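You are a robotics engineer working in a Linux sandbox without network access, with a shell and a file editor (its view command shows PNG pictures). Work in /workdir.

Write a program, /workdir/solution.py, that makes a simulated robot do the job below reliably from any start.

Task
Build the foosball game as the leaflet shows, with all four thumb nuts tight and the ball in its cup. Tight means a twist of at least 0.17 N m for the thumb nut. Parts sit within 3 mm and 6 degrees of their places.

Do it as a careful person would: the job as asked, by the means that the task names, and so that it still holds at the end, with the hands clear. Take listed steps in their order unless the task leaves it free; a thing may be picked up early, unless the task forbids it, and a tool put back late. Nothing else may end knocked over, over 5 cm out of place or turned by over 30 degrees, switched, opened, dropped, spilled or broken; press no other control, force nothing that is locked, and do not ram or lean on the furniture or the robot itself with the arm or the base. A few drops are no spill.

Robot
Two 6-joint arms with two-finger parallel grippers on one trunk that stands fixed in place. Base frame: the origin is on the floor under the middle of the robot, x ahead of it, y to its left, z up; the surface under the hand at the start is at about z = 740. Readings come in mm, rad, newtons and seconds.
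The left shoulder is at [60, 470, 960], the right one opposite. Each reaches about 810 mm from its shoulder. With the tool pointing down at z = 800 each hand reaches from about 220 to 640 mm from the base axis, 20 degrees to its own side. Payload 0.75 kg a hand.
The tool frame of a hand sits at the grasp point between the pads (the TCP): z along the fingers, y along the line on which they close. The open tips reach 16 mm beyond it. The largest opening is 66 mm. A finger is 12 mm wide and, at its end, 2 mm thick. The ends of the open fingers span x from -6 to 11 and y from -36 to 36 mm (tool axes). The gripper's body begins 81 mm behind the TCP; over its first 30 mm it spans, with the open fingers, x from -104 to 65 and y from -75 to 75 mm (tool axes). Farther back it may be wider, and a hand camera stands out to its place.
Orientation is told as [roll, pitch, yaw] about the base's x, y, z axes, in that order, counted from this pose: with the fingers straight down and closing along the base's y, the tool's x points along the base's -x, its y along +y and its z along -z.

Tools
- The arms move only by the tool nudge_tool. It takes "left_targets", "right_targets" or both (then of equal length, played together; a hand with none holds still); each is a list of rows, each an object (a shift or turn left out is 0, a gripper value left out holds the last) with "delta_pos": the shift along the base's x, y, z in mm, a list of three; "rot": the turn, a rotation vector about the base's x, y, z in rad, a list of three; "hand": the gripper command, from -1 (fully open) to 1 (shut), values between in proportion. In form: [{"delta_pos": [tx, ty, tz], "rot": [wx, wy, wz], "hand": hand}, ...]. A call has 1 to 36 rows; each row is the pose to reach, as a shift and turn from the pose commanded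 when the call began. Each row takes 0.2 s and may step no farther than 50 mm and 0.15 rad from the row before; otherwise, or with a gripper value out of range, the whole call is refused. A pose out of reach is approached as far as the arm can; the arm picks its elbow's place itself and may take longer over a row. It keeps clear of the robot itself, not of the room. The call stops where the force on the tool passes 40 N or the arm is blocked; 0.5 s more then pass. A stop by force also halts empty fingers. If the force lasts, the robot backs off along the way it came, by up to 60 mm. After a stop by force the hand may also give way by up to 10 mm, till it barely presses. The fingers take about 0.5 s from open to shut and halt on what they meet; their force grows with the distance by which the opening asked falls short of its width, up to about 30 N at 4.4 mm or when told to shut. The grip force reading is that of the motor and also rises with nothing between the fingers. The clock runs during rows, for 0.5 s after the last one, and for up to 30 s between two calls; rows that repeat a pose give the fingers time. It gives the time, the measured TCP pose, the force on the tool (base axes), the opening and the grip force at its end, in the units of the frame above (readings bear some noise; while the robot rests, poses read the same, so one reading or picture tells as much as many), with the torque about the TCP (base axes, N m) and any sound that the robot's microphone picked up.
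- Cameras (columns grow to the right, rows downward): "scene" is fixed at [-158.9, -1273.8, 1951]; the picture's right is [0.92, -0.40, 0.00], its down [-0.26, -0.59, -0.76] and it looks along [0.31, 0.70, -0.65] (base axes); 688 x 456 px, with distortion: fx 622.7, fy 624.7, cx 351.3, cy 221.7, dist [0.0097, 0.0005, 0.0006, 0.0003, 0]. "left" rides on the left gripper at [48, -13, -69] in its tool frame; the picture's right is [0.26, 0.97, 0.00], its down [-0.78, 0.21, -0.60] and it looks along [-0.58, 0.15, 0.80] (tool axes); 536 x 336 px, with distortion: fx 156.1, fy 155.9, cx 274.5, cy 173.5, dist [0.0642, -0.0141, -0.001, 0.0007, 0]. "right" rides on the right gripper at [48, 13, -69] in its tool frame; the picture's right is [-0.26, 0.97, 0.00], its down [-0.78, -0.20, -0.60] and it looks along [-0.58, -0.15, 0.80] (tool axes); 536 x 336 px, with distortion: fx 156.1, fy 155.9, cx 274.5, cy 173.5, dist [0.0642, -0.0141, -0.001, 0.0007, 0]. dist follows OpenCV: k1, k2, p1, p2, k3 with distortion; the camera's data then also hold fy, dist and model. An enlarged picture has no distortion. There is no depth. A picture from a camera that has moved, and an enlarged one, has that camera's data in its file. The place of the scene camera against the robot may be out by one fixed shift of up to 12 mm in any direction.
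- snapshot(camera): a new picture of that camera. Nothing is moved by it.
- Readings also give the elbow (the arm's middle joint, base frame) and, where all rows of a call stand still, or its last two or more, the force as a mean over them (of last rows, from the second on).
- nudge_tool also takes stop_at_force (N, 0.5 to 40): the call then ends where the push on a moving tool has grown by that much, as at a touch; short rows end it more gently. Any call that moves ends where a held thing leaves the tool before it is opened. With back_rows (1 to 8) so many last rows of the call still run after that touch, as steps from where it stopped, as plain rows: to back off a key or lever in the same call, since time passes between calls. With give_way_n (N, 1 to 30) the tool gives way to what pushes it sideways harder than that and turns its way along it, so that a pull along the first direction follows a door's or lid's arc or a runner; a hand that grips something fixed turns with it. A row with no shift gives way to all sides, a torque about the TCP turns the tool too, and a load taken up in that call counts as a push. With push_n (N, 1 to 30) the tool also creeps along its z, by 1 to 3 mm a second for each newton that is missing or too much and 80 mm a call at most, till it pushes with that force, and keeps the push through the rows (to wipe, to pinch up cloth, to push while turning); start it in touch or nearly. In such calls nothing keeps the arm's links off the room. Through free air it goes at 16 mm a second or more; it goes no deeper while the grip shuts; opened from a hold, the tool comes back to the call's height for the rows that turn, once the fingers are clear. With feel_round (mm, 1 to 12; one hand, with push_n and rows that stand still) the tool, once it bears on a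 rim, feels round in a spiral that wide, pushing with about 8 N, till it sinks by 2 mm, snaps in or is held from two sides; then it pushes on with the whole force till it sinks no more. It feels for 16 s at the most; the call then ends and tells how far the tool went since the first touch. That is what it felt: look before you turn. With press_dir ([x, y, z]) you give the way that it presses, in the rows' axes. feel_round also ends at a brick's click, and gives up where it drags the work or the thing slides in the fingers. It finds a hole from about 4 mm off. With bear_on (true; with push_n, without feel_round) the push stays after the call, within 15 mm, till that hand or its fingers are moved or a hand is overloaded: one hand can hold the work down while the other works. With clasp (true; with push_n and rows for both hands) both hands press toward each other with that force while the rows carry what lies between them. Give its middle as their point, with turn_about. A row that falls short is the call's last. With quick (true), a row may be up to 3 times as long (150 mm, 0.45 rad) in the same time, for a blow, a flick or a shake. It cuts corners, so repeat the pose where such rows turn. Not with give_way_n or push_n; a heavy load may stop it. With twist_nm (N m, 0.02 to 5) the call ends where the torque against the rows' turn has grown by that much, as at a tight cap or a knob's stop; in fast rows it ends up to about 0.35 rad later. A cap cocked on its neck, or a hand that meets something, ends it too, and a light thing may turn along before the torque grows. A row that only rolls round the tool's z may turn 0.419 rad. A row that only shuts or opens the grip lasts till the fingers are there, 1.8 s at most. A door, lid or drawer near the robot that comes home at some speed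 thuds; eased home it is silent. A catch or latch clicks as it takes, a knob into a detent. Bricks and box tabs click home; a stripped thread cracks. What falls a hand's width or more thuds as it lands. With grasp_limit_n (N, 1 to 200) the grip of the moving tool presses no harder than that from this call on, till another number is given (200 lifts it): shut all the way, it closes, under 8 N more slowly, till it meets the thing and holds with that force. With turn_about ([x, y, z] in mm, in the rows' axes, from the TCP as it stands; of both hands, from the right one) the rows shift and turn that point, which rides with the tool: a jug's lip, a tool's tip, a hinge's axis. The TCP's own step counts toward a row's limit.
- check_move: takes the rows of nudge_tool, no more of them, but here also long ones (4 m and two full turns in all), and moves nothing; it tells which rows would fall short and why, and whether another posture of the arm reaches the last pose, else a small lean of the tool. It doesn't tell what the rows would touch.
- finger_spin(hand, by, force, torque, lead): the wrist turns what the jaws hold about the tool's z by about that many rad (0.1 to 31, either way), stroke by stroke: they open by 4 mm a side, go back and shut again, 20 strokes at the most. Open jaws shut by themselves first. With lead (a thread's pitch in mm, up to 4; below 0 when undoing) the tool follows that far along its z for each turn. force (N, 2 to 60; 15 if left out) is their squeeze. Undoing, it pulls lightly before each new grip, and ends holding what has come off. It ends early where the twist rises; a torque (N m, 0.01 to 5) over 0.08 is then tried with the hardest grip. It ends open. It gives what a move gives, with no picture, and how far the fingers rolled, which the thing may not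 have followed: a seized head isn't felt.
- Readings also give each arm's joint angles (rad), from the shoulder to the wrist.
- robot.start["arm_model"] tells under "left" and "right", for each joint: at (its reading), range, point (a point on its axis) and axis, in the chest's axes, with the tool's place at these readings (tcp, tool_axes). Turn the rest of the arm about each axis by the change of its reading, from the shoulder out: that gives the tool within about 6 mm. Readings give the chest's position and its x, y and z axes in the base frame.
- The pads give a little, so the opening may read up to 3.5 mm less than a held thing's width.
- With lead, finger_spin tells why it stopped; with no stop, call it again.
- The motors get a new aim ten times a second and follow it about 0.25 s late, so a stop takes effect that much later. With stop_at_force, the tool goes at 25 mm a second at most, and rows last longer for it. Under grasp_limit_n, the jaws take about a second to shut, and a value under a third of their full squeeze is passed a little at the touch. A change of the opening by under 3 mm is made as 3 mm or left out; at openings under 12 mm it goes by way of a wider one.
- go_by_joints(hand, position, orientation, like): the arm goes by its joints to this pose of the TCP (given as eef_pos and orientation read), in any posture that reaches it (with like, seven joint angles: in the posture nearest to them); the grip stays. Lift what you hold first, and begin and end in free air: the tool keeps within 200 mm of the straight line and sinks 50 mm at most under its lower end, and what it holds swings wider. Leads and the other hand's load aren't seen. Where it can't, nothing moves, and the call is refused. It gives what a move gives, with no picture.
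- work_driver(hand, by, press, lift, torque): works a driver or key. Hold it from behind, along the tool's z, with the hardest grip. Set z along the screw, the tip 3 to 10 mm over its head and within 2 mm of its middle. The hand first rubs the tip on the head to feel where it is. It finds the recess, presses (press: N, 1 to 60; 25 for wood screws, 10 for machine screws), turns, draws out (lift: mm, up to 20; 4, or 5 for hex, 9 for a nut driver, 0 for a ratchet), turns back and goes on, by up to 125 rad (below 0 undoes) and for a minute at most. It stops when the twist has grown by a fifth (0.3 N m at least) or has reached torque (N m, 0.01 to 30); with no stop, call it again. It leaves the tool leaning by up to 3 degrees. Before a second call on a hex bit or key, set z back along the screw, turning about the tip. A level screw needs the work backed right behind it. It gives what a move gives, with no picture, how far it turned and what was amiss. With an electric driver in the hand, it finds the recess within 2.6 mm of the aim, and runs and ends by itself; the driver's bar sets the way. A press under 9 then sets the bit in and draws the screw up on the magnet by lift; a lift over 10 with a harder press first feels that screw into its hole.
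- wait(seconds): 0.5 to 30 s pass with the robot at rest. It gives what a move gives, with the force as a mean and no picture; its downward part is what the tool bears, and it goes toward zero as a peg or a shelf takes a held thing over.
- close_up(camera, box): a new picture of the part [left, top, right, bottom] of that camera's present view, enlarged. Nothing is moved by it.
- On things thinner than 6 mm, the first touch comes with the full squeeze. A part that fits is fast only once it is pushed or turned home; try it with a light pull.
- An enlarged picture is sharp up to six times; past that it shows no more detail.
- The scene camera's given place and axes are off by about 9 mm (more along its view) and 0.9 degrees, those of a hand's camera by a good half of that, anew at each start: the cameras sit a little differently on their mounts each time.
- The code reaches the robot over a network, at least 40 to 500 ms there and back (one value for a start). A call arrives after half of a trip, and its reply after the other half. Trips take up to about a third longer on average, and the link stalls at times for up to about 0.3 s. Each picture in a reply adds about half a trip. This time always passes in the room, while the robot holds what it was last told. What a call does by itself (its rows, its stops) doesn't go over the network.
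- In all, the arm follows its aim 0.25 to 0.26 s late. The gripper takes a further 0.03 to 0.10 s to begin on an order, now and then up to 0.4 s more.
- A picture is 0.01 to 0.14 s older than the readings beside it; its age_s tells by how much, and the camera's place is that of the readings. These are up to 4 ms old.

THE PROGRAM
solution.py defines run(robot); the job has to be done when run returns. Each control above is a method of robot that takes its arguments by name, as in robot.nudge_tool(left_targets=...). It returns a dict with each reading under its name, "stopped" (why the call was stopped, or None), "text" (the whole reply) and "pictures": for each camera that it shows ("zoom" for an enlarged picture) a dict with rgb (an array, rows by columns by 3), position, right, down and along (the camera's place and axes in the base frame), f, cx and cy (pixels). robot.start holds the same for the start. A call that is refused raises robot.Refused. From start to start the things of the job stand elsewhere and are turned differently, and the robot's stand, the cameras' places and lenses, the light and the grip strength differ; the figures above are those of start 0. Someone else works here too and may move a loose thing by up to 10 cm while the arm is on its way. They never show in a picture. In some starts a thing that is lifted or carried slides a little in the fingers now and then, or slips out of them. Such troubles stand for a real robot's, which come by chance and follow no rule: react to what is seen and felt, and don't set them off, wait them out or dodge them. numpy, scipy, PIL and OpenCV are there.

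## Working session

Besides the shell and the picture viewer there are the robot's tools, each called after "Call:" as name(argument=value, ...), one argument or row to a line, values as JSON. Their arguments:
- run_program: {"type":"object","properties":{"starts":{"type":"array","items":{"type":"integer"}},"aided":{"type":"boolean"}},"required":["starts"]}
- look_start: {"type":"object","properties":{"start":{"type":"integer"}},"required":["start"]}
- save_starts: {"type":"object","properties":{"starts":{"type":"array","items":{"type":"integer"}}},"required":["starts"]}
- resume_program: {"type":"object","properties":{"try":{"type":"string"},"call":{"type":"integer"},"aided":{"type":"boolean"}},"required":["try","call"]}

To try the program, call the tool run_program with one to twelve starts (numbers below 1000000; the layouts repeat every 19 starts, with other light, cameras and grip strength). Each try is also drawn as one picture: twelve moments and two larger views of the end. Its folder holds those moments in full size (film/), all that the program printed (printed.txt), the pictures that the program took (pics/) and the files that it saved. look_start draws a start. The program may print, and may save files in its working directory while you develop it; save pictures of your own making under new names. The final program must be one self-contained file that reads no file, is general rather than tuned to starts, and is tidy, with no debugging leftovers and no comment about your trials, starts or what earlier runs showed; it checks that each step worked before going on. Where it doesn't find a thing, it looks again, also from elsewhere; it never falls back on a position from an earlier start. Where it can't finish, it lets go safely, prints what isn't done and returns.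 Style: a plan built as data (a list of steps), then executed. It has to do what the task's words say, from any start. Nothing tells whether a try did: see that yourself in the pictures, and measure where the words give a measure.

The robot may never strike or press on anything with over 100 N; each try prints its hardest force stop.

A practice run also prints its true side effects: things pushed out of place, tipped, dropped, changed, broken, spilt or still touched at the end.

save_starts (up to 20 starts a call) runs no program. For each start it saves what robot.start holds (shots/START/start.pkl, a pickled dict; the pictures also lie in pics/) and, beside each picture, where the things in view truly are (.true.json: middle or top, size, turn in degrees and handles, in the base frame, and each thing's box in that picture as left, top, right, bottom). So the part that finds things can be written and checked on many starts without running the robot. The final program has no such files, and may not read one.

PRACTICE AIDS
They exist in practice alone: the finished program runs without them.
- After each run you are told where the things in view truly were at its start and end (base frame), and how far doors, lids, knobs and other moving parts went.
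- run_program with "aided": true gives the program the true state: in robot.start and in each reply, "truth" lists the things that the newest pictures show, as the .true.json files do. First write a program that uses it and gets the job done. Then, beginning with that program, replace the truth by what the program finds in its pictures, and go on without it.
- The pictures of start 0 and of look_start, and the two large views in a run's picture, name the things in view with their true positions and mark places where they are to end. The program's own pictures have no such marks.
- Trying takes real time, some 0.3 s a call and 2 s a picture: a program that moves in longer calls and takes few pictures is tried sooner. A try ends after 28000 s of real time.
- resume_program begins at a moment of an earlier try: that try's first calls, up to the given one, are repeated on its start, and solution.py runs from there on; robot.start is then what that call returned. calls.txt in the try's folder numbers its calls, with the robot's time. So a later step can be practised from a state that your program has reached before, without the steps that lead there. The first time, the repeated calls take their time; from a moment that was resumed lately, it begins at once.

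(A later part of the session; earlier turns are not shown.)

```bash
cd /workdir && cat src/a_geometry.py src/b_solids.py src/c_parts.py
```

```text
"""Builds the table-top foosball game of the leaflet.

Every part is known as a small 3D model. The hand cameras fit these models to
the edges in their pictures, which tells where things lie and where the hands
truly are. The job is a list of steps (PLAN); each is planned from what is seen,
carried out and checked. Lengths are in mm, poses are 4 x 4 matrices.
"""
import functools
import itertools
import math

import cv2
import numpy as np
from scipy.ndimage import distance_transform_edt, maximum_filter1d
from scipy.spatial import ConvexHull
from scipy.spatial.transform import Rotation

# ---------------------------------------------------------------- poses

EX, EY, EZ = np.eye(3)
DOWN = np.diag([-1.0, 1.0, -1.0])
DEG = math.pi / 180


def unit(v):
    v = np.asarray(v, float)
    return v / np.maximum(np.linalg.norm(v, axis=-1, keepdims=True), 1e-12)


def norm(v):
    return float(np.linalg.norm(v))


def wrap(angle):
    return (angle + math.pi) % (2 * math.pi) - math.pi


def turn(vector):
    """The rotation matrix of a rotation vector."""
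    return cv2.Rodrigues(np.asarray(vector, float))[0]


def turn_vector(matrix):
    return Rotation.from_matrix(matrix[:3, :3]).as_rotvec()


def swing(a, b):
    """The shortest rotation that takes direction a to direction b."""
    axis = np.cross(a, b)
    if norm(axis) < 1e-9 and np.dot(a, b) < 0:
        return turn(math.pi * unit(np.cross(a, [0.3, 0.5, 0.8])))
    return turn(unit(axis) * math.atan2(norm(axis), np.dot(a, b)))


def pose(position=(0, 0, 0), rotation=None):
    result = np.eye(4)
    result[:3, 3] = position
    if rotation is not None:
        result[:3, :3] = rotation
    return result


def flat_pose(x, y, z, yaw=0.0):
    return pose((x, y, z), turn(EZ * yaw))


def inverse(p):
    return pose(-p[:3, :3].T @ p[:3, 3], p[:3, :3].T)


def apply(p, points):
    return np.asarray(points, float) @ p[:3, :3].T + p[:3, 3]


def shifted(p, shift):
    return pose(p[:3, 3] + shift, p[:3, :3])


def moved(p, twist):
    """The pose turned about its own origin by twist[:3] and shifted by twist[3:]."""
    return pose(p[:3, 3] + twist[3:], turn(twist[:3]) @ p[:3, :3])


def difference(a, b):
    """The twist that moves pose b to pose a."""
    return np.r_[turn_vector(a[:3, :3] @ b[:3, :3].T), a[:3, 3] - b[:3, 3]]


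def between(a, b, share):
    return moved(a, difference(b, a) * share)


def yaw_of(p):
    return math.atan2(p[1, 0] - p[0, 1], p[0, 0] + p[1, 1])


def angle_between(a, b):
    return math.acos(float(np.clip(np.dot(a, b), -1, 1)))


def grid(*axes):
    """All combinations of these coordinates, as rows."""
    return np.stack(np.meshgrid(*axes, indexing="ij"), -1).reshape(-1, len(axes)).astype(float)


def block(low, high):
    """The eight corners of a box."""
    return grid(*zip(low, high))


def spins(count):
    """Evenly spaced turns about z, as poses."""
    return np.array([flat_pose(0, 0, 0, 2 * math.pi * k / count) for k in range(count)])


def spread(turns, shifts, axes=None, about=(0, 0, 0)):
    """The covariance of a twist: standard turns (degrees) and shifts along given axes.

    The turns are about the point that lies at the offset `about` from the pose's origin.
    """
    axes = np.eye(3) if axes is None else axes[:3, :3]
    w = (axes * np.broadcast_to(turns, 3) * DEG).T
    v = (axes * np.broadcast_to(shifts, 3)).T
    modes = np.block([[w, np.cross(about, w)], [np.zeros((3, 3)), v]])
    return modes.T @ modes

# ---------------------------------------------------------------- solids

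COLOURS = {
    "table": (146, 94, 57), "wood": (150, 95, 52), "board": (156, 122, 72), "pitch": (48, 100, 44),
    "red": (165, 48, 42), "blue": (64, 97, 155), "white": (230, 220, 203), "black": (50, 47, 43),
    "rail": (54, 66, 48), "steel": (150, 143, 133), "brass": (150, 108, 30), "yellow": (202, 165, 43),
    "skin": (225, 170, 130), "hole": (16, 15, 14), "finger": (54, 52, 50), "net": (165, 155, 140)}
MATERIAL = {name: index for index, name in enumerate(COLOURS)}
FACES = 26
SAMPLE_STEP = 1.5
CORNER, SIDE, RING, LINE = range(4)


class Solid:
    """A convex piece: its planes, and samples of the edges that a picture may show of it.

    An edge sample is a row: point, tangent, two normals, radius of the rounding, kind, number.
    """

    def __init__(self, material, corners, normals, edges):
        self.material = MATERIAL[material]
        self.corners = np.asarray(corners, float)
        normals = np.resize(normals, (FACES, 3))
        self.planes = np.c_[normals, (self.corners @ normals.T).max(0)]
        self.centre = (self.corners.min(0) + self.corners.max(0)) / 2
        self.radius = np.linalg.norm(self.corners - self.centre, axis=1).max()
        self.edges = np.vstack(edges)


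def edge_rows(points, tangent, first, second, radius, kind):
    count = len(points)
    vectors = [np.broadcast_to(v, (count, 3)) for v in (tangent, first, second)]
    return np.column_stack([points, *vectors, np.full(count, radius), np.full(count, kind),
                            np.arange(count) - count // 2])


def straight_edge(a, b, first, second, radius, kind):
    a, b = np.asarray(a, float), np.asarray(b, float)
    length = norm(b - a)
    count = int((length - 2 * radius * (kind == CORNER)) / SAMPLE_STEP)
    along = (np.arange(max(count, 0)) - (count - 1) / 2) * SAMPLE_STEP
    return edge_rows((a + b) / 2 + along[:, None] * unit(b - a), unit(b - a), first, second, radius, kind)


def around(radius):
    angles = np.linspace(0, 2 * math.pi, max(12, 4 * int(math.pi * radius / SAMPLE_STEP / 2)), endpoint=False)
    return np.cos(angles)[:, None], np.sin(angles)[:, None]


def hull(material, corners, rounding=0.0):
    corners = np.asarray(corners, float)
    shell = ConvexHull(corners)
    normals = shell.equations[:, :3]
    edges = []
    for face, neighbours in enumerate(shell.neighbors):
        for other in neighbours:
            if other > face and normals[face] @ normals[other] < 0.999:
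                a, b = corners[np.intersect1d(shell.simplices[face], shell.simplices[other])]
                edges.append(straight_edge(a, b, normals[face], normals[other], rounding, CORNER))
    return Solid(material, corners, np.unique(normals.round(6), axis=0), edges)


def box(material, xs, ys, zs, rounding=0.0):
    return hull(material, list(itertools.product(xs, ys, zs)), rounding)


def cylinder(material, a, b, radius, rounding=0.0, rims=True):
    a, b = np.asarray(a, float), np.asarray(b, float)
    axis = unit(b - a)
    u, v = swing(EZ, axis).T[:2]
    angles = np.linspace(0, 2 * math.pi, FACES - 2, endpoint=False)[:, None]
    ring = np.cos(angles) * u + np.sin(angles) * v
    edges = [straight_edge(a + rounding * axis, b - rounding * axis, side * axis, axis, radius, SIDE)
             for side in (-1, 1)]
    cos, sin = around(radius)
    out = cos * u + sin * v
    for end, normal in ((a, -axis), (b, axis)) if rims else ():
        edges.append(edge_rows(end + radius * out, np.cross(axis, out), out, normal, rounding, CORNER))
    return Solid(material, np.vstack([a + radius * ring, b + radius * ring]), np.vstack([ring, axis, -axis]), edges)


def sphere(material, centre, radius):
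    out = unit([p for p in itertools.product((-1, 0, 1), repeat=3) if any(p)])
    cos, sin = around(radius)
    rim = edge_rows(np.tile(centre, (len(cos), 1)), EZ, cos * EX + sin * EY, EZ, radius, RING)
    return Solid(material, np.asarray(centre) + radius * out, out, [rim])


def painted_line(points, width):
    return np.vstack([straight_edge(a, b, EZ, EZ, width, LINE) for a, b in zip(points, points[1:])])


def painted_circle(centre, radius, width):
    cos, sin = around(radius)
    return edge_rows(centre + radius * (cos * EX + sin * EY), cos * EY - sin * EX, EZ, EZ, width, LINE)


class Shape:
    """A rigid thing made of solids."""

    def __init__(self, solids, lines=()):
        self.planes = np.array([s.planes for s in solids])
        self.centres = np.array([s.centre for s in solids])
        self.radii = np.array([s.radius for s in solids])
        self.materials = np.array([s.material for s in solids])
        self.corners = np.vstack([s.corners for s in solids])
        self.edges = np.vstack([s.edges for s in solids] + list(lines))
        self.low, self.high = self.corners.min(0), self.corners.max(0)
        self.middle, self.reach = (self.low + self.high) / 2, np.linalg.norm(self.corners, axis=1).max()

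    def cast(self, origin, rays):
        """For unit rays from an origin: the distance, material and normal of the first hit."""
        offsets = self.centres - origin
        along = rays @ offsets.T
        ray, solid = np.nonzero((offsets ** 2).sum(1) - along ** 2 < self.radii ** 2)
        room = (self.planes[..., 3] - self.planes[..., :3] @ origin)[solid]
        slope = np.einsum("nfk,nk->nf", self.planes[solid, :, :3], rays[ray])
        meet = room / np.where(np.abs(slope) < 1e-9, 1e-9, slope)
        entries = np.where(slope <= -1e-9, meet, -np.inf)
        face, enter = entries.argmax(1), entries.max(1)
        hit = np.nonzero((enter < np.where(slope > -1e-9, meet, np.inf).min(1)) & (enter > 0))[0]
        hit = hit[np.argsort(-enter[hit])]
        distance, material, normal = np.full(len(rays), np.inf), np.zeros(len(rays), int), np.zeros((len(rays), 3))
        distance[ray[hit]] = enter[hit]
        material[ray[hit]] = self.materials[solid[hit]]
        normal[ray[hit]] = self.planes[solid[hit], face[hit], :3]
        return distance, material, normal

    def clearance(self, points, limit):
        """How far each point lies outside the shape, up to a limit."""
        result = np.full(len(points), float(limit))
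        near = np.nonzero(((points > self.low - limit) & (points < self.high + limit)).all(1))[0]
        squares = ((points[near, None] - self.centres) ** 2).sum(2)
        point, solid = np.nonzero(squares < (self.radii + limit) ** 2)
        planes = self.planes[solid]
        outside = np.einsum("nfk,nk->nf", planes[..., :3], points[near[point]]) - planes[..., 3]
        np.minimum.at(result, near[point], outside.max(1))
        return result


def cast(bodies, origin, rays):
    """First hits of rays among (shape, pose) pairs; what misses them all counts as table."""
    distance, material = np.full(len(rays), np.inf), np.full(len(rays), MATERIAL["table"])
    normal, owner = np.tile(EZ, (len(rays), 1)), np.full(len(rays), -1)
    for index, (shape, place) in enumerate(bodies):
        offset = place[:3, 3] - origin
        near = np.nonzero(offset @ offset - (rays @ offset) ** 2 < shape.reach ** 2)[0]
        if len(near):
            d, m, n = shape.cast(-offset @ place[:3, :3], rays[near] @ place[:3, :3])
            closer = d < distance[near]
            near = near[closer]
            distance[near], material[near], owner[near] = d[closer], m[closer], index
            normal[near] = n[closer] @ place[:3, :3].T
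    return distance, material, normal, owner


def from_above(shape, place, points):
    """The height and material of a shape over points (x, y); -inf where it is not."""
    eye = np.r_[points.mean(0), 2e5]
    rays = unit(np.c_[points, np.full(len(points), place[2, 3])] - eye)
    distance, material, _ = shape.cast(apply(inverse(place), eye), rays @ place[:3, :3])
    return eye[2] + distance * rays[:, 2], material


# ---------------------------------------------------------------- the parts

TABLE = 740.0
BOARD = 8.0
WALL_TOP, PITCH_LEVEL, POCKET_FLOOR, ROD_LEVEL, CUP_FLOOR = 82.0, 28.0, 25.0, 73.7, 56.4
STUD, STUD_TOP, PIN_TOP = (70.0, 79.0), 103.0, 91.0
RAIL_HEIGHT, RAIL_TOP, BALL_RADIUS = 12.0, 94.0, 9.0
SIDES = (-1, 1)


def cabinet_shape():
    """x runs to the blue end, the cup hangs on the -y side, the origin is on the table."""
    top, pitch = WALL_TOP, PITCH_LEVEL
    solids = [box("pitch", (-135.3, 135.3), (-73, 73), (24, pitch)), box("wood", (-135, 135), (-73, 73), (16, 24)),
              box("wood", (-13.3, 13.3), (-111.7, -108.2), (53, 63.5), 0.6),
              box("wood", (-13.3, 13.3), (-88.5, -84), (53, 63.5), 0.6),
              box("wood", (-13.3, 13.3), (-111.7, -84), (53, CUP_FLOOR), 0.6)]
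    lines = [painted_line([(0, -73, pitch), (0, 73, pitch)], 1.2), painted_circle(EZ * pitch, 24, 1.2)]
    cuts = [-147] + [x + s * 4.35 for x in (-105, -35, 35, 105) for s in SIDES] + [147]
    for s in SIDES:
        wall = (s * 72.9, s * 85)
        solids += [box("wood", (-147, 147), wall, (15.6, 70.6), 1.0),
                   box("red" if s < 0 else "blue", (s * 102.45, s * 135.3), (-29.4, 29.4), (27, pitch + 0.05)),
                   box("wood", (s * 135, s * 174.4), (-33.3, 33.3), (18, POCKET_FLOOR), 1.0),
                   box("wood", (s * 168.5, s * 174.4), (-33.3, 33.3), (23, 33.6), 1.0),
                   box("wood", (s * 9.8, s * 13.3), (-111.7, -84), (53, 63.5), 0.6)]
        for a, b in zip(cuts[::2], cuts[1::2]):
            profile = ((a, 68), (b, 68), (a, top - 2.2), (b, top - 2.2), (a + 2.2, top), (b - 2.2, top))
            solids.append(hull("wood", [(x, y, z) for y in wall for x, z in profile], 0.5))
        lines.append(painted_line([(s * x, y, pitch) for x, y in
                                   ((135, 46.65), (83.7, 46.65), (83.7, -46.65), (135, -46.65))], 1.2))
        for t in SIDES:
            stud = np.array([s * STUD[0], t * STUD[1], 0])
            solids += [box("wood", (s * 134.8, s * 147), (t * 27.7, t * 76), (15.6, top), 1.0),
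                       box("wood", (s * 145, s * 174.4), (t * 27.5, t * 33.3), (23, 33.6), 1.0),
                       box("wood", (s * 122, s * 147), (t * 60, t * 85), (0, 16), 1.0),
                       cylinder("steel", stud + EZ * (top - 1), stud + EZ * STUD_TOP, 3.05, 1.0),
                       cylinder("brass", (s * 141, t * 43, top - 1), (s * 141, t * 43, PIN_TOP), 2.55, 2.0)]
    return Shape(solids, lines)


def goal_shape():
    """Open toward -x."""
    solids = [box("white", (-16, 16), (-27, 27), heights, 0.6) for heights in ((0, 3), (47, 50))]
    solids.append(box("net", (14, 15.5), (-24, 24), (3, 47)))
    for s in SIDES:
        solids.append(box("net", (-13, 13), (s * 25, s * 26.5), (3, 47)))
        solids += [box("white", (t * 13, t * 16), (s * 24, s * 27), (1, 49), 0.6) for t in SIDES]
    return Shape(solids)


def nut_shape():
    return Shape([cylinder("black", EZ * 4.8, EZ * 16, 12, 0.2), cylinder("brass", EZ * 0, EZ * 4.8, 7.7, 0.2),
                  cylinder("hole", EZ * -0.05, EZ * 16.05, 3.25)])


def bar_shape(colour):
    """Along x."""
    solids = [box(colour, (-54, 54), (-8, 8), (0, 10.8), 0.8), cylinder("steel", (-33, 0, 19.5), (33, 0, 19.5), 1.2)]
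    for s in SIDES:
        solids += [box(colour, (s * 30.8, s * 34.8), (-2.6, 2.6), (10, 25), 0.6),
                   cylinder("hole", (s * 43, 0, -0.05), (s * 43, 0, 10.85), 3.0)]
    solids += [cylinder("white", (x - 3.9, 0, 19.5), (x + 3.9, 0, 19.5), 5, 3.8) for x in range(-18, 19, 9)]
    return Shape(solids)


def rail_shape():
    return Shape([box("rail", (-147, 147), (-9, 9), (0, RAIL_HEIGHT), 0.8)]
                 + [cylinder("hole", (s * STUD[0], 0, -0.05), (s * STUD[0], 0, RAIL_HEIGHT + 0.05), 3.4) for s in SIDES])


def rod_shape(colour, men):
    """Along x with the handle at -x; the origin is on the axis, between the bumpers."""
    solids = [cylinder("steel", EX * -108, EX * 110.5, 3, 0.3), cylinder(colour, EX * -160, EX * -108, 8.4, 1.5)]
    solids += [cylinder("black", EX * (s * 57 - 3.1), EX * (s * 57 + 3.1), 6.3, 1.0) for s in SIDES]
    for x in men:
        solids += [box(colour, (x - 8.7, x + 8.7), (-5.5, 5.5), (-14.3, 7.5), 2.0),
                   box("white", (x - 7, x + 7), (-4.8, 4.8), (-24.5, -13.3), 1.5),
                   box(colour, (x - 4.7, x + 4.7), (-3.6, 3.6), (-38, -23.5), 1.0),
                   box("black", (x - 5.3, x + 5.3), (-5, 5), (-44, -38), 1.0), sphere("skin", (x, 0, 12), 6)]
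    return Shape(solids)


def tray_shape():
    solids = [box("board", (-160, 160), (-109, 109), (0, BOARD), 0.5), box("board", (124, 146), (-51, -29), (7, 13), 0.5)]
    solids += [box("board", (s * 89, s * 101), (33, 98), (7, 16), 0.5) for s in SIDES]
    solids += [cylinder("board", (x, y, 7), (x, y, 20), 2.2) for x in (-128, -83) for y in (-12, -68)]
    return Shape(solids)


def rack_shape():
    return Shape([box("board", (-160, 160), (-108, 108), (0, BOARD), 0.5)]
                 + [box("board", (s * 71, s * 81), (-100, 100), (7, 61), 0.5) for s in SIDES])


def leaflet_shape():
    """It faces -x and leans back on a flat foot; the origin is under its lower edge."""
    return Shape([hull("white", [(x + d, y, z) for x, z in ((0, 1), (140, 266)) for y in (-210, 210) for d in (0, 4)]),
                  box("net", (4, 190), (-210, 210), (0, 2))])


def finger_shape(margin=0.0):
    """The finger on the +y side, with its tip's inner face at y = 0."""
    m = margin
    return Shape([hull("finger", [(x, y, 16 + m) for x in (-2.2 - m, 7.6 + m) for y in (-m, 1.7 + m)]
                       + [(x, y, -44) for x in (-21.4 - m, 20.5 + m) for y in (4.7 - m, 25 + m)])])


CABINET = cabinet_shape()
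FINGER, FINGER_SHADOW = finger_shape(), finger_shape(1.5)
```

```bash
cd /workdir && cat src/d_kinds.py src/e_vision.py
```

```text
class Kind:
    """What is known of one sort of thing.

    key: the colour that gives it away. rests: the directions in it that may point up.
    twins: in how many turns about z it is the same. grips: point, closing line, width, cost.
    gates: on its way down to its place, at which height which points must be how well aimed.
    rolls: by how much it may be turned about x when it is put in its place.
    square: it is large and stands level on the table, about square to the robot.
    """

    def __init__(self, name, shape, key, count=1, rests=(EZ,), twins=1, grips=(), gates=(), rolls=(0,),
                 square=False):
        self.name, self.shape, self.key, self.count, self.square = name, shape, MATERIAL[key], count, square
        self.rests, self.twins, self.grips, self.gates = unit(rests), spins(twins), grips, gates
        self.rolls = np.array([pose(rotation=turn(EX * roll * DEG)) for roll in rolls])

    def resting(self, up):
        """Its pose on a level at height 0 with this direction up."""
        rotation = swing(up, EZ)
        return pose(-EZ * (self.shape.corners @ rotation[2]).min(), rotation)


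class Thing:
    """One thing on the table, at the pose where it was last seen."""

    def __init__(self, kind, place):
        self.kind, self.pose = kind, place

    @property
    def body(self):
        return self.kind.shape, self.pose

    @property
    def middle(self):
        return apply(self.pose, self.kind.shape.middle)


def rod_kind(colour, role):
    men = (0,) if role == "keeper" else (-34, 34)
    places = (-40, -30, -20, 22) if role == "keeper" else (-14, -5, 5, 14)
    grips = [(EX * x, turn(EX * roll * DEG) @ EY, 6, 0.015 * abs(x + 20)) for x in places for roll in range(0, 180, 15)]
    return Kind(f"{colour} {role} rod", rod_shape(colour, men), colour, rests=(EZ, EY, -EY), grips=grips,
                gates=[(11.3, [(s * 79, 0, 0, 1, 3.0) for s in SIDES])], rolls=range(-30, 31, 15))


def bar_kind(colour):
    grips = [((x, 0, 7), EY, 16, 0.02 * abs(x)) for x in range(-24, 25, 12)] + [((0, 0, 12), EZ, 24.5, 1.0)]
    return Kind(f"{colour} score bar", bar_shape(colour), colour, rests=(EZ, (0, 1, 0.2)), twins=2, grips=grips,
                gates=[(9.0, [(s * 43, 0, 1, 1, 1.5) for s in SIDES])])


GOAL = Kind("goal", goal_shape(), "white", 2, (EZ, EY, EX),
            grips=[((x, 0, 44), EY, 54, 0.02 * abs(x)) for x in (-8, 0, 5, 9)]
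            + [((0, y, 46), EX, 32, 0.5 + 0.02 * abs(y)) for y in (-12, 0, 12)],
            gates=[(57.0, [(-11, 0, 0, 1, 0.8), (-16, 0, 0, 1, 0.8)]),
                   (8.6, [(16, s * 27, 1, 0, 0.9) for s in SIDES] + [(16, 0, 0, 1, 0.7)])])
RODS = {(colour, role): rod_kind(colour, role) for colour in ("red", "blue") for role in ("keeper", "forward")}
RAIL = Kind("rail", rail_shape(), "rail", 2, twins=2,
            grips=[((x, 0, 7), EY, 18, 0.0005 * x * x) for x in range(-54, 55, 18)],
            gates=[(21.0, [(s * STUD[0], 0, 1, 1, 1.2) for s in SIDES])])
NUT = Kind("thumb nut", nut_shape(), "black", 4, (EZ, (0.74, 0, 0.67), EX, -EZ), 24,
           grips=[(EZ * 10.4, EY, 24, 0.0)], gates=[(3.0, [(0, 0, 1, 1, 0.85)])])
BARS = {colour: bar_kind(colour) for colour in ("red", "blue")}
BALL = Kind("ball", Shape([sphere("yellow", (0, 0, 0), BALL_RADIUS)]), "yellow", twins=24, grips=[((0, 0, 0), EY, 18, 0.0)])
FRAME = Kind("cabinet", CABINET, "pitch")
LEAFLET = Kind("leaflet", leaflet_shape(), "white", square=True)
TRAY = Kind("tray", tray_shape(), "board", square=True)
RACK = Kind("rack", rack_shape(), "board", square=True)
PARTS = [RAIL, *BARS.values(), *RODS.values(), GOAL, NUT, BALL]
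PIN = Kind("pin", Shape([cylinder("steel", EZ * -9, EZ * 0, 2.8)]), "steel", twins=24, grips=[(EZ * -2.5, EY, 5.5, 0.0)])
PINS = np.array([(s * x, t * y, z) for x, y, z in ((*STUD, STUD_TOP), (141, 43, PIN_TOP)) for s in SIDES for t in SIDES])


# ---------------------------------------------------------------- the plan

class Step:
    """Puts a thing in its seat, given in the cabinet's frame. Steps of one stage may go in any order.

    The thing is let go `above` its seat; a screwed thing is then turned down and tightened.
    """

    def __init__(self, stage, title, kind, seat, above=0.0, screwed=False):
        self.stage, self.title, self.kind, self.screwed = stage, title, kind, screwed
        self.seat = flat_pose(*seat[:3], seat[3] * DEG)
        self.release = shifted(self.seat, EZ * above)


PLAN = [
    Step(1, "goal at the red end", GOAL, (-151.8, 0, POCKET_FLOOR, 180)),
    Step(1, "goal at the blue end", GOAL, (151.8, 0, POCKET_FLOOR, 0)),
    Step(2, "red keeper rod", RODS["red", "keeper"], (-105, 0, ROD_LEVEL, 90)),
    Step(2, "red forward rod", RODS["red", "forward"], (35, 0, ROD_LEVEL, 90)),
    Step(3, "blue keeper rod", RODS["blue", "keeper"], (105, 0, ROD_LEVEL, -90)),
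    Step(3, "blue forward rod", RODS["blue", "forward"], (-35, 0, ROD_LEVEL, -90)),
    Step(4, "rail on the cup's side", RAIL, (0, -STUD[1], WALL_TOP, 0)),
    Step(4, "rail on the plain side", RAIL, (0, STUD[1], WALL_TOP, 0)),
    Step(5, "nut at the red end, cup's side", NUT, (-STUD[0], -STUD[1], RAIL_TOP, 0), above=6.0, screwed=True),
    Step(5, "nut at the blue end, cup's side", NUT, (STUD[0], -STUD[1], RAIL_TOP, 0), above=6.0, screwed=True),
    Step(5, "nut at the red end, plain side", NUT, (-STUD[0], STUD[1], RAIL_TOP, 0), above=6.0, screwed=True),
    Step(5, "nut at the blue end, plain side", NUT, (STUD[0], STUD[1], RAIL_TOP, 0), above=6.0, screwed=True),
    Step(6, "red score bar", BARS["red"], (-141, 0, WALL_TOP, 90)),
    Step(6, "blue score bar", BARS["blue"], (141, 0, WALL_TOP, 90)),
    Step(7, "ball in its cup", BALL, (0, -98.3, CUP_FLOOR + BALL_RADIUS, 0), above=5.0),
]

# ---------------------------------------------------------------- pictures

def features(rgb):
    """Red against green, blue against green, and brightness, all as logarithms."""
    r, g, b = np.moveaxis(np.log(np.asarray(rgb, np.float32) + 10), -1, 0)
    return np.stack([r - g, b - g, (r + g + b) / 5], -1)


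LOOKS = features(list(COLOURS.values()))


class View:
    """One picture, without distortion, and the pose of its camera (x right, y down, z along)."""

    def __init__(self, picture):
        rgb = np.asarray(picture["rgb"])
        self.f, self.centre = float(picture["f"]), np.array([picture["cx"], picture["cy"]], float)
        self.size = np.array(rgb.shape[1::-1])
        if np.any(picture.get("dist", 0)):
            given = np.array([[self.f, 0, self.centre[0]], [0, picture.get("fy", self.f), self.centre[1]], [0, 0, 1]])
            wanted = np.array([[self.f, 0, self.centre[0]], [0, self.f, self.centre[1]], [0, 0, 1]])
            maps = cv2.initUndistortRectifyMap(given, np.asarray(picture["dist"], float), None, wanted,
                                               tuple(self.size), cv2.CV_32FC1)
            rgb = cv2.remap(rgb, *maps, cv2.INTER_LINEAR, borderMode=cv2.BORDER_REPLICATE)
        self.rgb = rgb
        self.image = features(cv2.GaussianBlur(rgb.astype(np.float32), (0, 0), 0.7))
        axes = np.array([picture["right"], picture["down"], picture["along"]], float).T
        self.pose = pose(picture["position"], Rotation.from_matrix(axes).as_matrix())
        self.fingers, self.tint = [], np.zeros(3)

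    @property
    def eye(self):
        return self.pose[:3, 3]

    def project(self, points):
        local = (np.asarray(points, float) - self.eye) @ self.pose[:3, :3]
        depth = local[..., 2]
        return local[..., :2] / np.maximum(depth, 1.0)[..., None] * self.f + self.centre, depth

    def rays(self, pixels):
        flat = (np.asarray(pixels, float) - self.centre) / self.f
        return unit(np.concatenate([flat, np.ones(flat.shape[:-1] + (1,))], -1) @ self.pose[:3, :3].T)

    def on_level(self, pixels, height):
        rays = self.rays(pixels)
        return self.eye + rays * ((height - self.eye[2]) / np.minimum(rays[..., 2:], -0.02))

    def shows(self, pixels, margin=2):
        return ((pixels > margin) & (pixels < self.size - 1 - margin)).all(-1)

    def sample(self, pixels):
        pixels = np.asarray(pixels, np.float32)
        return cv2.remap(self.image, pixels[..., 0], pixels[..., 1], cv2.INTER_LINEAR, borderMode=cv2.BORDER_REPLICATE)

    def blockers(self):
        return [(shape, self.pose @ place) for shape, place in self.fingers]


class Outline:
    """The edge points of a shape that a view should show, and how each should look."""

    def __init__(self, view, shape, place, others=(), most=500):
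        self.view = view
        rows = shape.edges
        eye = apply(inverse(place), view.eye)
        point, tangent, first, second = rows[:, 0:3], rows[:, 3:6].copy(), rows[:, 6:9], rows[:, 9:12]
        radius, kind, number = rows[:, 12:13], rows[:, 13], rows[:, 14].astype(int)
        sight = eye - point
        facing_first, facing_second = (sight * first).sum(1) > 0, (sight * second).sum(1) > 0
        across = unit(np.cross(tangent, sight))

        middle = unit(first + second)
        outward = across * np.sign((across * middle).sum(1, keepdims=True))
        outward = np.where((facing_first & facing_second)[:, None], middle, outward)
        inset = (first + second) / (1 + (first * second).sum(1, keepdims=True) + 1e-6)
        seen = np.where((kind == CORNER)[:, None], point + radius * (outward - inset), point)

        curved = (kind == SIDE) | (kind == RING)
        toward = unit(sight - (kind == SIDE)[:, None] * tangent * (sight * tangent).sum(1, keepdims=True))
        u = unit(np.cross(toward, [0.36, 0.48, 0.8]))
        outward = np.where((kind == RING)[:, None], first[:, :1] * u + first[:, 1:2] * np.cross(toward, u),
                           np.cross(first, toward))
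        sine = np.clip(radius / np.maximum((sight * toward).sum(1, keepdims=True), 1e-6), 0, 1)
        seen = np.where(curved[:, None], point + radius * (outward * np.sqrt(1 - sine ** 2) + toward * sine), seen)
        tangent[kind == RING] = np.cross(toward, outward)[kind == RING]
        sharp = np.where(curved[:, None], seen, point)

        pixel, depth = view.project(apply(place, seen))
        step = view.project(apply(place, seen + tangent * SAMPLE_STEP))[0] - pixel
        length = np.linalg.norm(step, axis=1)
        keep = (curved | facing_first | facing_second) & (depth > 20) & view.shows(pixel) & (length > 0.08)
        spacing = max(3.0, length[keep].sum() / (2.5 * most))
        keep &= number % np.ceil(spacing / np.maximum(length, 0.08)).astype(int) == 0
        seen, sharp, pixel, depth, kind = seen[keep], apply(place, sharp[keep]), pixel[keep], depth[keep], kind[keep]
        normal = unit(step[keep]) @ np.array([[0.0, 1.0], [-1.0, 0.0]])
        width = radius[keep, 0] * view.f / depth

        count = len(seen)
        base = view.project(sharp)[0]
        aside = normal * np.where(curved[keep], 1.5 + 0.12 * width, 1.5)[:, None]
        rays = view.rays(np.vstack([base, base - aside, base + aside]))
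        bodies = [(shape, place)] + list(others) + view.blockers()
        distance, material, facing, owner = (v.reshape((3, count) + v.shape[1:]) for v in cast(bodies, view.eye, rays))
        own = np.linalg.norm(sharp - view.eye, axis=1)
        slack = np.where(curved[keep], 0.8 + 0.6 * radius[keep, 0], 0.6)
        hidden = ((owner[1:] != 0) & (distance[1:] < own - 4)).any(0)
        change = LOOKS[material[2]] - LOOKS[material[1]]
        contrast = np.linalg.norm(change, axis=1)
        crease = (facing[1] * facing[2]).sum(1) < 0.8
        stepped = np.abs(np.minimum(distance[1], 1e4) - np.minimum(distance[2], 1e4)) > 12
        keep = (distance[0] > own - slack) & ~hidden & ((contrast > 0.3) | crease | stepped | (kind == LINE))

        self.points, self.normal, self.width = seen[keep], normal[keep], width[keep]
        self.line, self.plain = kind[keep] == LINE, (contrast[keep] <= 0.3) & (kind[keep] != LINE)
        change = np.where(self.line[:, None], LOOKS[MATERIAL["white"]] - LOOKS[MATERIAL["pitch"]], change[keep])
        contrast = np.maximum(np.linalg.norm(change, axis=1), 1e-6)
        self.direction = change / contrast[:, None]
        self.expected = np.select([self.plain, self.line], [0.12, np.clip(self.width / 5, 0.1, 0.5)], 0.45 * contrast)
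        self.weight = np.where(self.plain, 0.35, 1.0)

    def __len__(self):
        return len(self.points)

    def profiles(self, place, radius):
        """How much the picture looks like each edge, at whole pixels along its normal."""
        pixel = self.view.project(apply(place, self.points))[0]
        gap = np.where(self.line, np.maximum(1.8, self.width), 1.2)[:, None, None]
        centres = pixel[:, None] + np.arange(-radius, radius + 1)[:, None] * self.normal[:, None]
        along = (self.normal @ np.array([[0.0, -1.2], [1.2, 0.0]]))[:, None]
        before, here, after = (
            (self.view.sample(centres + side * gap * self.normal[:, None] + along)
             + self.view.sample(centres + side * gap * self.normal[:, None] - along)) / 2 for side in (-1, 0, 1))
        change = np.where(self.line[:, None, None], here - (before + after) / 2, after - before)
        response = np.einsum("nsk,nk->ns", change, self.direction)
        response[self.plain] = np.linalg.norm(change[self.plain], axis=2) - 0.02
        return np.maximum(response / self.expected[:, None], 0) * self.view.shows(centres, 1)

    def slopes(self, place):
        """How far each point moves along its normal, in pixels, for each part of a twist."""
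        view = self.view
        world = apply(place, self.points)
        pixel, depth = view.project(world)
        back = -(self.normal * (pixel - view.centre)).sum(1, keepdims=True)
        gradient = np.hstack([self.normal * view.f, back]) @ view.pose[:3, :3].T / depth[:, None]
        return np.hstack([np.cross(world - place[:3, 3], gradient), gradient])

    def matches(self, place, radius):
        """The offset of the best edge near each point, and its strength from 0 to 1."""
        profile = self.profiles(place, radius + 1)
        inner = profile[:, 1:-1]
        peak = (inner >= profile[:, :-2]) & (inner > profile[:, 2:])
        nearness = np.exp(-0.5 * (np.arange(-radius, radius + 1) / (0.8 * radius)) ** 2)
        best = (np.tanh(inner) * peak * nearness).argmax(1)
        rows = np.arange(len(best))
        low, top, high = (profile[rows, best + k] for k in range(3))
        fine = np.clip((high - low) / np.maximum(2 * (2 * top - low - high), 1e-6), -0.5, 0.5)
        return best - radius + fine, np.clip(1.6 * top - 0.3, 0, 1) * peak[rows, best]


class Fit:
    """A fitted pose; `share` of its `count` expected edge points were found."""

    def __init__(self, place, share=0.0, count=0.0, information=None):
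        self.pose, self.share, self.count = place, share, count
        self.information = np.zeros((6, 6)) if information is None else information


def search(outlines, place, root, offset):
    """The best node of a grid over the doubt that is left, and the doubt that remains after it."""
    slopes = np.vstack([o.slopes(place) for o in outlines]) @ root
    values, vectors = np.linalg.eigh(slopes.T @ slopes / len(slopes))
    sizes = np.sqrt(np.maximum(values, 1e-9))
    step = 1.5
    while np.prod(2 * np.floor(2.2 * sizes / step + 0.3) + 1) > 4000:
        step *= 1.15
    halves = np.floor(2.2 * sizes / step + 0.3)
    nodes = np.stack(np.meshgrid(*[np.arange(-h, h + 1) * step / s for h, s in zip(halves, sizes)]), -1).reshape(-1, 6)
    nodes = nodes[(nodes ** 2).sum(1) < 9] @ vectors.T
    radius = int(min(3 * norm(sizes) + step + 2, 110))
    profiles = np.vstack([np.minimum(o.profiles(place, radius), 1) * o.weight[:, None] for o in outlines])
    profiles = maximum_filter1d(profiles, 2 * int(step * 0.6) + 1, axis=1)
    profiles = cv2.blur(profiles.astype(np.float32), (2 * int(step * 0.5) + 1, 1))
    index = np.clip(np.rint(nodes @ slopes.T).astype(int) + radius, 0, 2 * radius)
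    score = profiles[np.arange(len(slopes)), index].mean(1) - 0.006 * ((nodes + offset) ** 2).sum(1)
    return root @ nodes[score.argmax()], root @ vectors * np.minimum(1, 0.7 * step / sizes), norm(np.minimum(sizes, step))


def fit(views, shape, start, doubt, others=(), most=450):
    """Fits a shape to the edges in the views, from a start pose whose twist has the covariance `doubt`."""
    doubt = doubt + spread(0.01, 0.01)
    prior, first_root = np.linalg.inv(doubt), np.linalg.cholesky(doubt)
    place, root = start, first_root

    def look(points):
        found = (Outline(view, shape, place, others, points) for view in views)
        return [o for o in found if len(o) >= 4]

    for _ in range(4):
        outlines = look(min(most, 220))
        if not outlines:
            return Fit(start)
        twist, root, left = search(outlines, place, root, np.linalg.solve(first_root, difference(place, start)))
        place = moved(place, twist)
        if left < 4.5:
            break
    for stage, (radius, scale) in enumerate(((5, 2.0), (4, 1.2), (3, 0.8), (3, 0.6))):
        if stage % 2 == 0:
            outlines = look(most)
            if not outlines:
                return Fit(start)
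        offset, strength = np.hstack([o.matches(place, radius) for o in outlines])
        slopes = np.vstack([o.slopes(place) for o in outlines])
        trust = np.hstack([o.weight for o in outlines])
        gain = min(1.0, 40 / max((trust * strength).sum(), 1)) / 0.5 ** 2
        twist, away = np.zeros(6), difference(place, start)
        for _ in range(4):
            weight = gain * trust * strength / (1 + ((offset - slopes @ twist) / scale) ** 2)
            information = slopes.T @ (slopes * weight[:, None])
            twist = np.linalg.solve(information + prior, slopes.T @ (weight * offset) - prior @ away)
        place = moved(place, twist)
    found = strength * np.exp(-0.5 * ((offset - slopes @ twist) / 1.3) ** 2)
    return Fit(place, float(found @ trust / trust.sum()), float(trust.sum()), information)
```

```bash
cd /workdir && cat src/f_finding.py src/g_kinematics.py
```

```text
# ---------------------------------------------------------------- finding things by their colours

class Colours:
    """How much each pixel of a view looks like each material, from 0 to 1."""

    def __init__(self, view, masks=()):
        self.view = view
        weights = np.float32([1, 1, 0.7]) / 0.09
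        image, looks = (view.image - view.tint).astype(np.float32) * weights, LOOKS * weights
        gaps = (looks ** 2).sum(1) - 2 * image @ looks.T
        self.maps = np.exp((gaps.min(-1, keepdims=True) - gaps) / 2).astype(np.float16)
        columns, rows = np.arange(2, view.size[0], 4), np.arange(2, view.size[1], 4)
        rays = view.rays(grid(columns, rows))
        covered = (cast(view.blockers() + list(masks), view.eye, rays)[3] >= 0) | (rays[:, 2] > -0.45)
        covered = cv2.dilate(covered.reshape(len(columns), -1).T.astype(np.uint8), np.ones((3, 3)))
        self.free = cv2.resize(covered, tuple(view.size), interpolation=cv2.INTER_NEAREST) == 0

    def at(self, pixels, materials):
        """The likeness at these pixels, and whether they are in sight."""
        x, y = np.moveaxis(np.clip(pixels + 0.5, 0, self.view.size - 1).astype(int), -1, 0)
        seen = self.view.shows(pixels, 0) & self.free[y, x]
        return self.maps[y, x, materials] * seen, seen

    def patch(self, shape, place, most):
        """A grid of pixels over a body, as columns and rows."""
        pixels = self.view.project(apply(place, block(shape.low - 4, shape.high + 4)))[0]
        low, high = np.clip(pixels.min(0), 0, self.view.size), np.clip(pixels.max(0), 0, self.view.size)
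        stride = int(math.sqrt(np.prod(high - low) / most)) + 1
        return [np.arange(int(a), int(b), stride) for a, b in zip(low, high)], stride

    def claim(self, shape, place):
        """Takes away the colours that this body explains."""
        (xs, ys), stride = self.patch(shape, place, 20000)
        _, shown, _, owner = cast([(shape, place)], self.view.eye, self.view.rays(grid(xs, ys)))
        for material in np.unique(shown[owner == 0]):
            mask = np.zeros(self.free.shape, np.uint8)
            x, y = grid(xs, ys)[(owner == 0) & (shown == material)].astype(int).T
            mask[y, x] = 1
            self.maps[cv2.dilate(mask, np.ones((stride + 3, stride + 3))) > 0, material] = 0

    def seeds(self, material):
        core = cv2.erode(((self.maps[..., material] > 0.7) & self.free).astype(np.uint8), np.ones((2, 2)))
        return 2.0 * np.argwhere(core[::2, ::2])[:, ::-1]


class Pattern:
    """Points on top of a resting thing with their colours, and a ring round it that lacks its key colour."""

    def __init__(self, kind, up):
        self.rest = kind.resting(up)
        corners = apply(self.rest, kind.shape.corners)[:, :2]
        self.step = float(np.clip(np.ptp(corners, axis=0).min() / 4.5, 4, 12))
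        cell = self.step / 4
        xs, ys = (np.arange(low - 3 * self.step, high + 3 * self.step, cell) for low, high in zip(corners.min(0), corners.max(0)))
        height, material = from_above(kind.shape, self.rest, grid(xs, ys))
        points, solid = np.c_[grid(xs, ys), height], np.isfinite(height)

        def depth(mask):
            return distance_transform_edt(mask.reshape(len(xs), -1)).ravel() * cell

        groups = []
        for shown in np.unique(material[solid]):
            inside = depth(solid & (material == shown))
            if inside.max() >= 2.4 and (shown not in UNSURE or shown == np.bincount(material[solid]).argmax() == MATERIAL["net"]):
                count = int(np.clip(math.sqrt((inside > 0).sum()) * cell / 2, 5, 30))
                groups.append((scattered(points[inside >= min(inside.max(), self.step) * 0.55], count), shown, 1))
            if shown == kind.key:
                self.anchor = points[np.argmax(np.minimum(inside, 2 * self.step) - 0.02 * np.linalg.norm(points, axis=1).clip(0, 400))]
        gap = depth(~solid)
        ring = scattered(points[(gap > 0.9 * self.step) & (gap < 1.4 * self.step), :2], 28)
        nearest = np.linalg.norm(ring[:, None] - points[solid, :2], axis=2).argmin(1)
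        groups.append((np.c_[ring, points[solid, 2][nearest]], kind.key, -1))
        order = np.argsort(np.hstack([np.linspace(0, 1, len(group[0])) for group in groups]), kind="stable")
        self.points = (np.vstack([group[0] for group in groups]) - self.anchor)[order]
        self.materials, self.signs = (np.hstack([np.full(len(g[0]), g[k]) for g in groups])[order] for k in (1, 2))
        reach = np.linalg.norm(self.points[:, :2], axis=1).max()
        same = len(kind.twins) if up[2] ** 2 > 0.99 and (len(kind.twins) > 2 or norm(self.anchor[:2]) < self.step) else 1
        most = 40 * DEG if kind.square else math.pi / same
        self.yaws = np.arange(-most, most, np.clip(1.2 * self.step / reach, 1.5 * DEG, 30 * DEG))

    def scores(self, colours, anchors, yaws, most=None):
        x, y, z = self.points[:most].T
        cos, sin = np.cos(yaws)[:, None], np.sin(yaws)[:, None]
        points = anchors[:, None] + np.stack([cos * x - sin * y, sin * x + cos * y, z + 0 * cos], -1)
        likeness, seen = np.sum([c.at(c.view.project(points)[0], self.materials[:most]) for c in colours], axis=0, dtype=np.float32)
        mean, inside = (likeness + 0.04) / (seen + 0.1), self.signs[:most] > 0
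        return mean[:, inside].mean(1) - 0.6 * mean[:, ~inside].mean(1)

    def guesses(self, colours, seeds, level, near):
        """The best scores with their poses, for a thing that rests at this level."""
        anchors = np.vstack([c.view.on_level(pixels, level + self.anchor[2]) for c, pixels in zip(colours, seeds)])
        anchors = anchors[np.linalg.norm(anchors[:, :2] - near[0][:2], axis=1) < near[1]]
        anchors = anchors[np.unique(np.rint(anchors[:, :2] / self.step), axis=0, return_index=True)[1]]
        anchors, yaws = np.repeat(anchors, len(self.yaws), 0), np.tile(self.yaws, len(anchors))
        for most, keep in ((10, 4000), (24, 600), (None, 200)):
            scores = np.hstack([self.scores(colours, anchors[k:k + 20000], yaws[k:k + 20000], most)
                                for k in range(0, len(yaws) + 1, 20000)])
            best = np.argsort(-scores)[:keep]
            scores, anchors, yaws = scores[best], anchors[best], yaws[best]
        return [(score, flat_pose(*anchor, yaw) @ shifted(self.rest, -self.anchor))
                for score, anchor, yaw in zip(scores, anchors, yaws)]


UNSURE = [MATERIAL[name] for name in ("steel", "net", "hole", "brass", "skin")]


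def scattered(points, count):
    """Some of the points, each as far as can be from those before it."""
    chosen, gaps = [0], np.full(len(points), np.inf)
    while len(chosen) < min(count, len(points)):
        gaps = np.minimum(gaps, np.linalg.norm(points - points[chosen[-1]], axis=1))
        chosen.append(gaps.argmax())
    return points[chosen]


@functools.lru_cache(maxsize=None)
def patterns(kind):
    return [Pattern(kind, up) for up in kind.rests]


def likeness(colours, kind, place, others):
    """How well the colours in and round a thing's outline agree with this pose, up to 1.

    Every patch of the thing counts alike, however small it shows.
    """
    values, cells, spill = [np.zeros(0)], [np.zeros((0, 3))], 0.0
    for c in colours:
        (xs, ys), stride = c.patch(kind.shape, place, 6000)
        if min(len(xs), len(ys)) < 3:
            continue
        rays = c.view.rays(grid(xs, ys))
        distance, shown, _, owner = cast([(kind.shape, place)] + list(others), c.view.eye, rays)
        value, seen = c.at(grid(xs, ys), np.where(owner == 0, shown, kind.key))
        inside = seen & (owner == 0) & ~np.isin(shown, UNSURE)
        beside = distance_transform_edt((owner != 0).reshape(len(xs), -1)).ravel()
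        beside = seen & (beside * stride > 1.5) & (beside < 5) & ((owner < 0) | (shown != kind.key))
        spill += value[beside].sum(dtype=float)
        points = apply(inverse(place), c.view.eye + rays[inside] * distance[inside, None])
        values.append(value[inside])
        cells.append(np.c_[np.rint(points[:, :2] / (kind.shape.reach / 4)), shown[inside] == kind.key])
    values, cell = np.hstack(values), np.unique(np.vstack(cells), axis=0, return_inverse=True)[1].ravel()
    counts = np.bincount(cell)
    weights = np.minimum(counts, 25)
    return float(np.bincount(cell, values) / counts @ weights / (weights.sum() + 5) * len(values) / (len(values) + spill + 1))


def loose_doubt(kind, place, angle, shift, eye):
    """The doubt about a thing's pose: an angle in degrees, a shift in mm, and twice that toward the eye."""
    middle = apply(place, kind.shape.middle)
    return (spread(min(angle, 2.5 * shift / kind.shape.reach / DEG), shift, about=middle - place[:3, 3])
            + spread(0, (0, 0, 2 * shift), axes=swing(EZ, unit(eye - middle))))


def in_sight(colours, kind, place):
    """The share of a thing that at least one of the views shows."""
    points = apply(place @ inverse(patterns(kind)[0].rest), patterns(kind)[0].points + patterns(kind)[0].anchor)
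    return np.any([c.at(c.view.project(points)[0], 0)[1] for c in colours], axis=0).mean()


def find(kind, colours, known, near, levels=(0, 14, 28), tries=4):
    """The best-looking thing of this kind that isn't among the known bodies: its quality and pose.

    `near` is a point and a radius.
    """
    seeds = [c.seeds(kind.key) for c in colours]
    guesses = [(score - 0.03 * (pattern is not patterns(kind)[0]), place) for pattern in patterns(kind)
               for level in ((0,) if kind.square else levels) for score, place in pattern.guesses(colours, seeds, TABLE + level, near)]
    guesses.sort(key=lambda guess: -guess[0])
    tried, best = [], (0.0, None)
    for score, place in guesses:
        if len(tried) == tries or score < max(0.3, guesses[0][0] - 0.3):
            break
        middle = apply(place, kind.shape.middle)
        if any(norm(middle - apply(p, kind.shape.middle)) < 20 and p[2, :3] @ place[2, :3] > 0.8
               and (len(kind.twins) > 1 and p[2, 2] > 0.9 or p[:3, 0] @ place[:3, 0] > 0.7) for p in tried):
            continue
        tried.append(place)
        eye = min((c.view.eye for c in colours), key=lambda e: norm(e - middle))
        doubt = (spread((0.4, 0.4, 3), (12, 20, 2), place) if kind.square
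                 else loose_doubt(kind, place, 8, 0.7 * patterns(kind)[0].step, eye))
        found = fit([c.view for c in colours], kind.shape, place, doubt, known)
        quality = math.sqrt(found.share * likeness(colours, kind, found.pose, known))
        quality *= min(1.0, in_sight(colours, kind, found.pose) / (0.4 if kind.square else 0.8))
        if quality > best[0]:
            best = quality, found.pose
    return best


def find_all(kinds, colours, known, near):
    """One thing for each kind of the list, as far as they show; the surest takes its pixels first."""
    kinds, known, things, offers = list(kinds), list(known), [], {}
    while kinds:
        offers = {kind: offers.get(kind) or find(kind, colours, known, near) for kind in set(kinds)}
        kind = max(offers, key=lambda k: offers[k][0])
        quality, place = offers[kind]
        if quality < 0.5:
            break
        things.append(Thing(kind, place))
        record("found", None, kind=kind, quality=quality, pose=place)
        kinds.remove(kind)
        known.append(things[-1].body)
        for c in colours:
            c.claim(*known[-1])
        offers = {other: offer for other, offer in offers.items() if other.key != kind.key}
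    return things

# ---------------------------------------------------------------- arm geometry

class Linkage:
    """The six joints of an arm: base, shoulder, elbow, forearm roll, wrist pitch, wrist roll."""

    def __init__(self, model, chest):
        points = np.array(model["point"], float)
        self.shoulder = points[1] + np.round(chest)
        self.upper, self.fore = norm(points[3] - points[1]), norm(points[5] - points[3])
        self.hand = norm(model["tcp"] - points[5])
        self.roll_limit, self.longest = model["range"][6][1] - 0.08, self.upper + self.fore - 9

    def wrist(self, tool):
        return tool[..., :3, 3] - self.hand * tool[..., :3, 2]

    def angles(self, tool):
        """Joint angles for one tool pose or an array of them, elbow up."""
        x, y, z = np.moveaxis(self.wrist(tool) - self.shoulder, -1, 0)
        base, rise = np.arctan2(y, x), np.arctan2(z, np.hypot(x, y))
        span = np.minimum(np.sqrt(x * x + y * y + z * z), self.upper + self.fore - 1e-3)
        excess = self.upper ** 2 - self.fore ** 2
        upper = rise + np.arccos(np.clip((span ** 2 + excess) / (2 * self.upper * span), -1, 1))
        fore = rise - np.arccos(np.clip((span ** 2 - excess) / (2 * self.fore * span), -1, 1))
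        side = np.stack([-np.sin(base), np.cos(base), 0 * base], -1)
        ahead = np.stack([np.cos(fore) * np.cos(base), np.cos(fore) * np.sin(base), np.sin(fore)], -1)
        fingers = tool[..., :3, 2]
        hinge = unit(np.cross(ahead, fingers))
        twist = np.arctan2((np.cross(side, hinge) * ahead).sum(-1), (side * hinge).sum(-1))
        pitch = np.arccos(np.clip((ahead * fingers).sum(-1), -1, 1))
        roll = np.arctan2((hinge * tool[..., :3, 0]).sum(-1), (hinge * tool[..., :3, 1]).sum(-1))
        return np.stack([base, -upper, upper - fore, twist, pitch, roll], -1)

    def room(self, angles):
        """How well these angles can be reached, roughly in mm to spare; below 0 they cannot."""
        span = np.sqrt(self.upper ** 2 + self.fore ** 2 + 2 * self.upper * self.fore * np.cos(angles[..., 2]))
        return np.minimum.reduce([self.longest - span, span - 170, (-0.19 - angles[..., 1]) * 150,
                                  (angles[..., 4] - 0.3) * 150, (2.1 - angles[..., 4]) * 150,
                                  (self.roll_limit - np.abs(angles[..., 5])) * 150,
                                  (1.7 - np.abs(angles[..., 3])) * 150, (1.8 - np.abs(angles[..., 0])) * 150])

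    def chain(self, angles):
        """The tool pose, and each joint's axis and a point on it."""
        rotation, point, axes, points = np.eye(3), self.shoulder.copy(), [], []
        for angle, axis, length in zip(angles, (EZ, EY, EY, EX, EY, EX), (0, self.upper, self.fore, 0, self.hand, 0)):
            axes.append(rotation @ axis)
            points.append(point)
            rotation = rotation @ turn(axis * angle)
            point = point + length * rotation[:, 0]
        return pose(point, rotation @ turn(EY * math.pi / 2)), np.array(axes), np.array(points)

    def tool(self, angles):
        return self.chain(angles)[0]

    def jacobian(self, angles):
        tool, axes, points = self.chain(angles)
        return np.vstack([axes.T, np.cross(axes, tool[:3, 3] - points).T])

    def sag(self, angles):
        """Gravity's torque on each joint, in kg m."""
        tool, axes, points = self.chain(angles)
        masses = ((0.8, 1, (points[1] + points[2]) / 2), (0.7, 2, (points[2] + points[4]) / 2),
                  (0.8, 5, tool[:3, 3] - 110 * tool[:3, 2] - 10 * tool[:3, 0]))
        torque = np.zeros(6)
        for mass, last, centre in masses:
            torque[:last + 1] += mass * np.cross(centre - points, axes)[:last + 1, 2]
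        return torque / 1000
```

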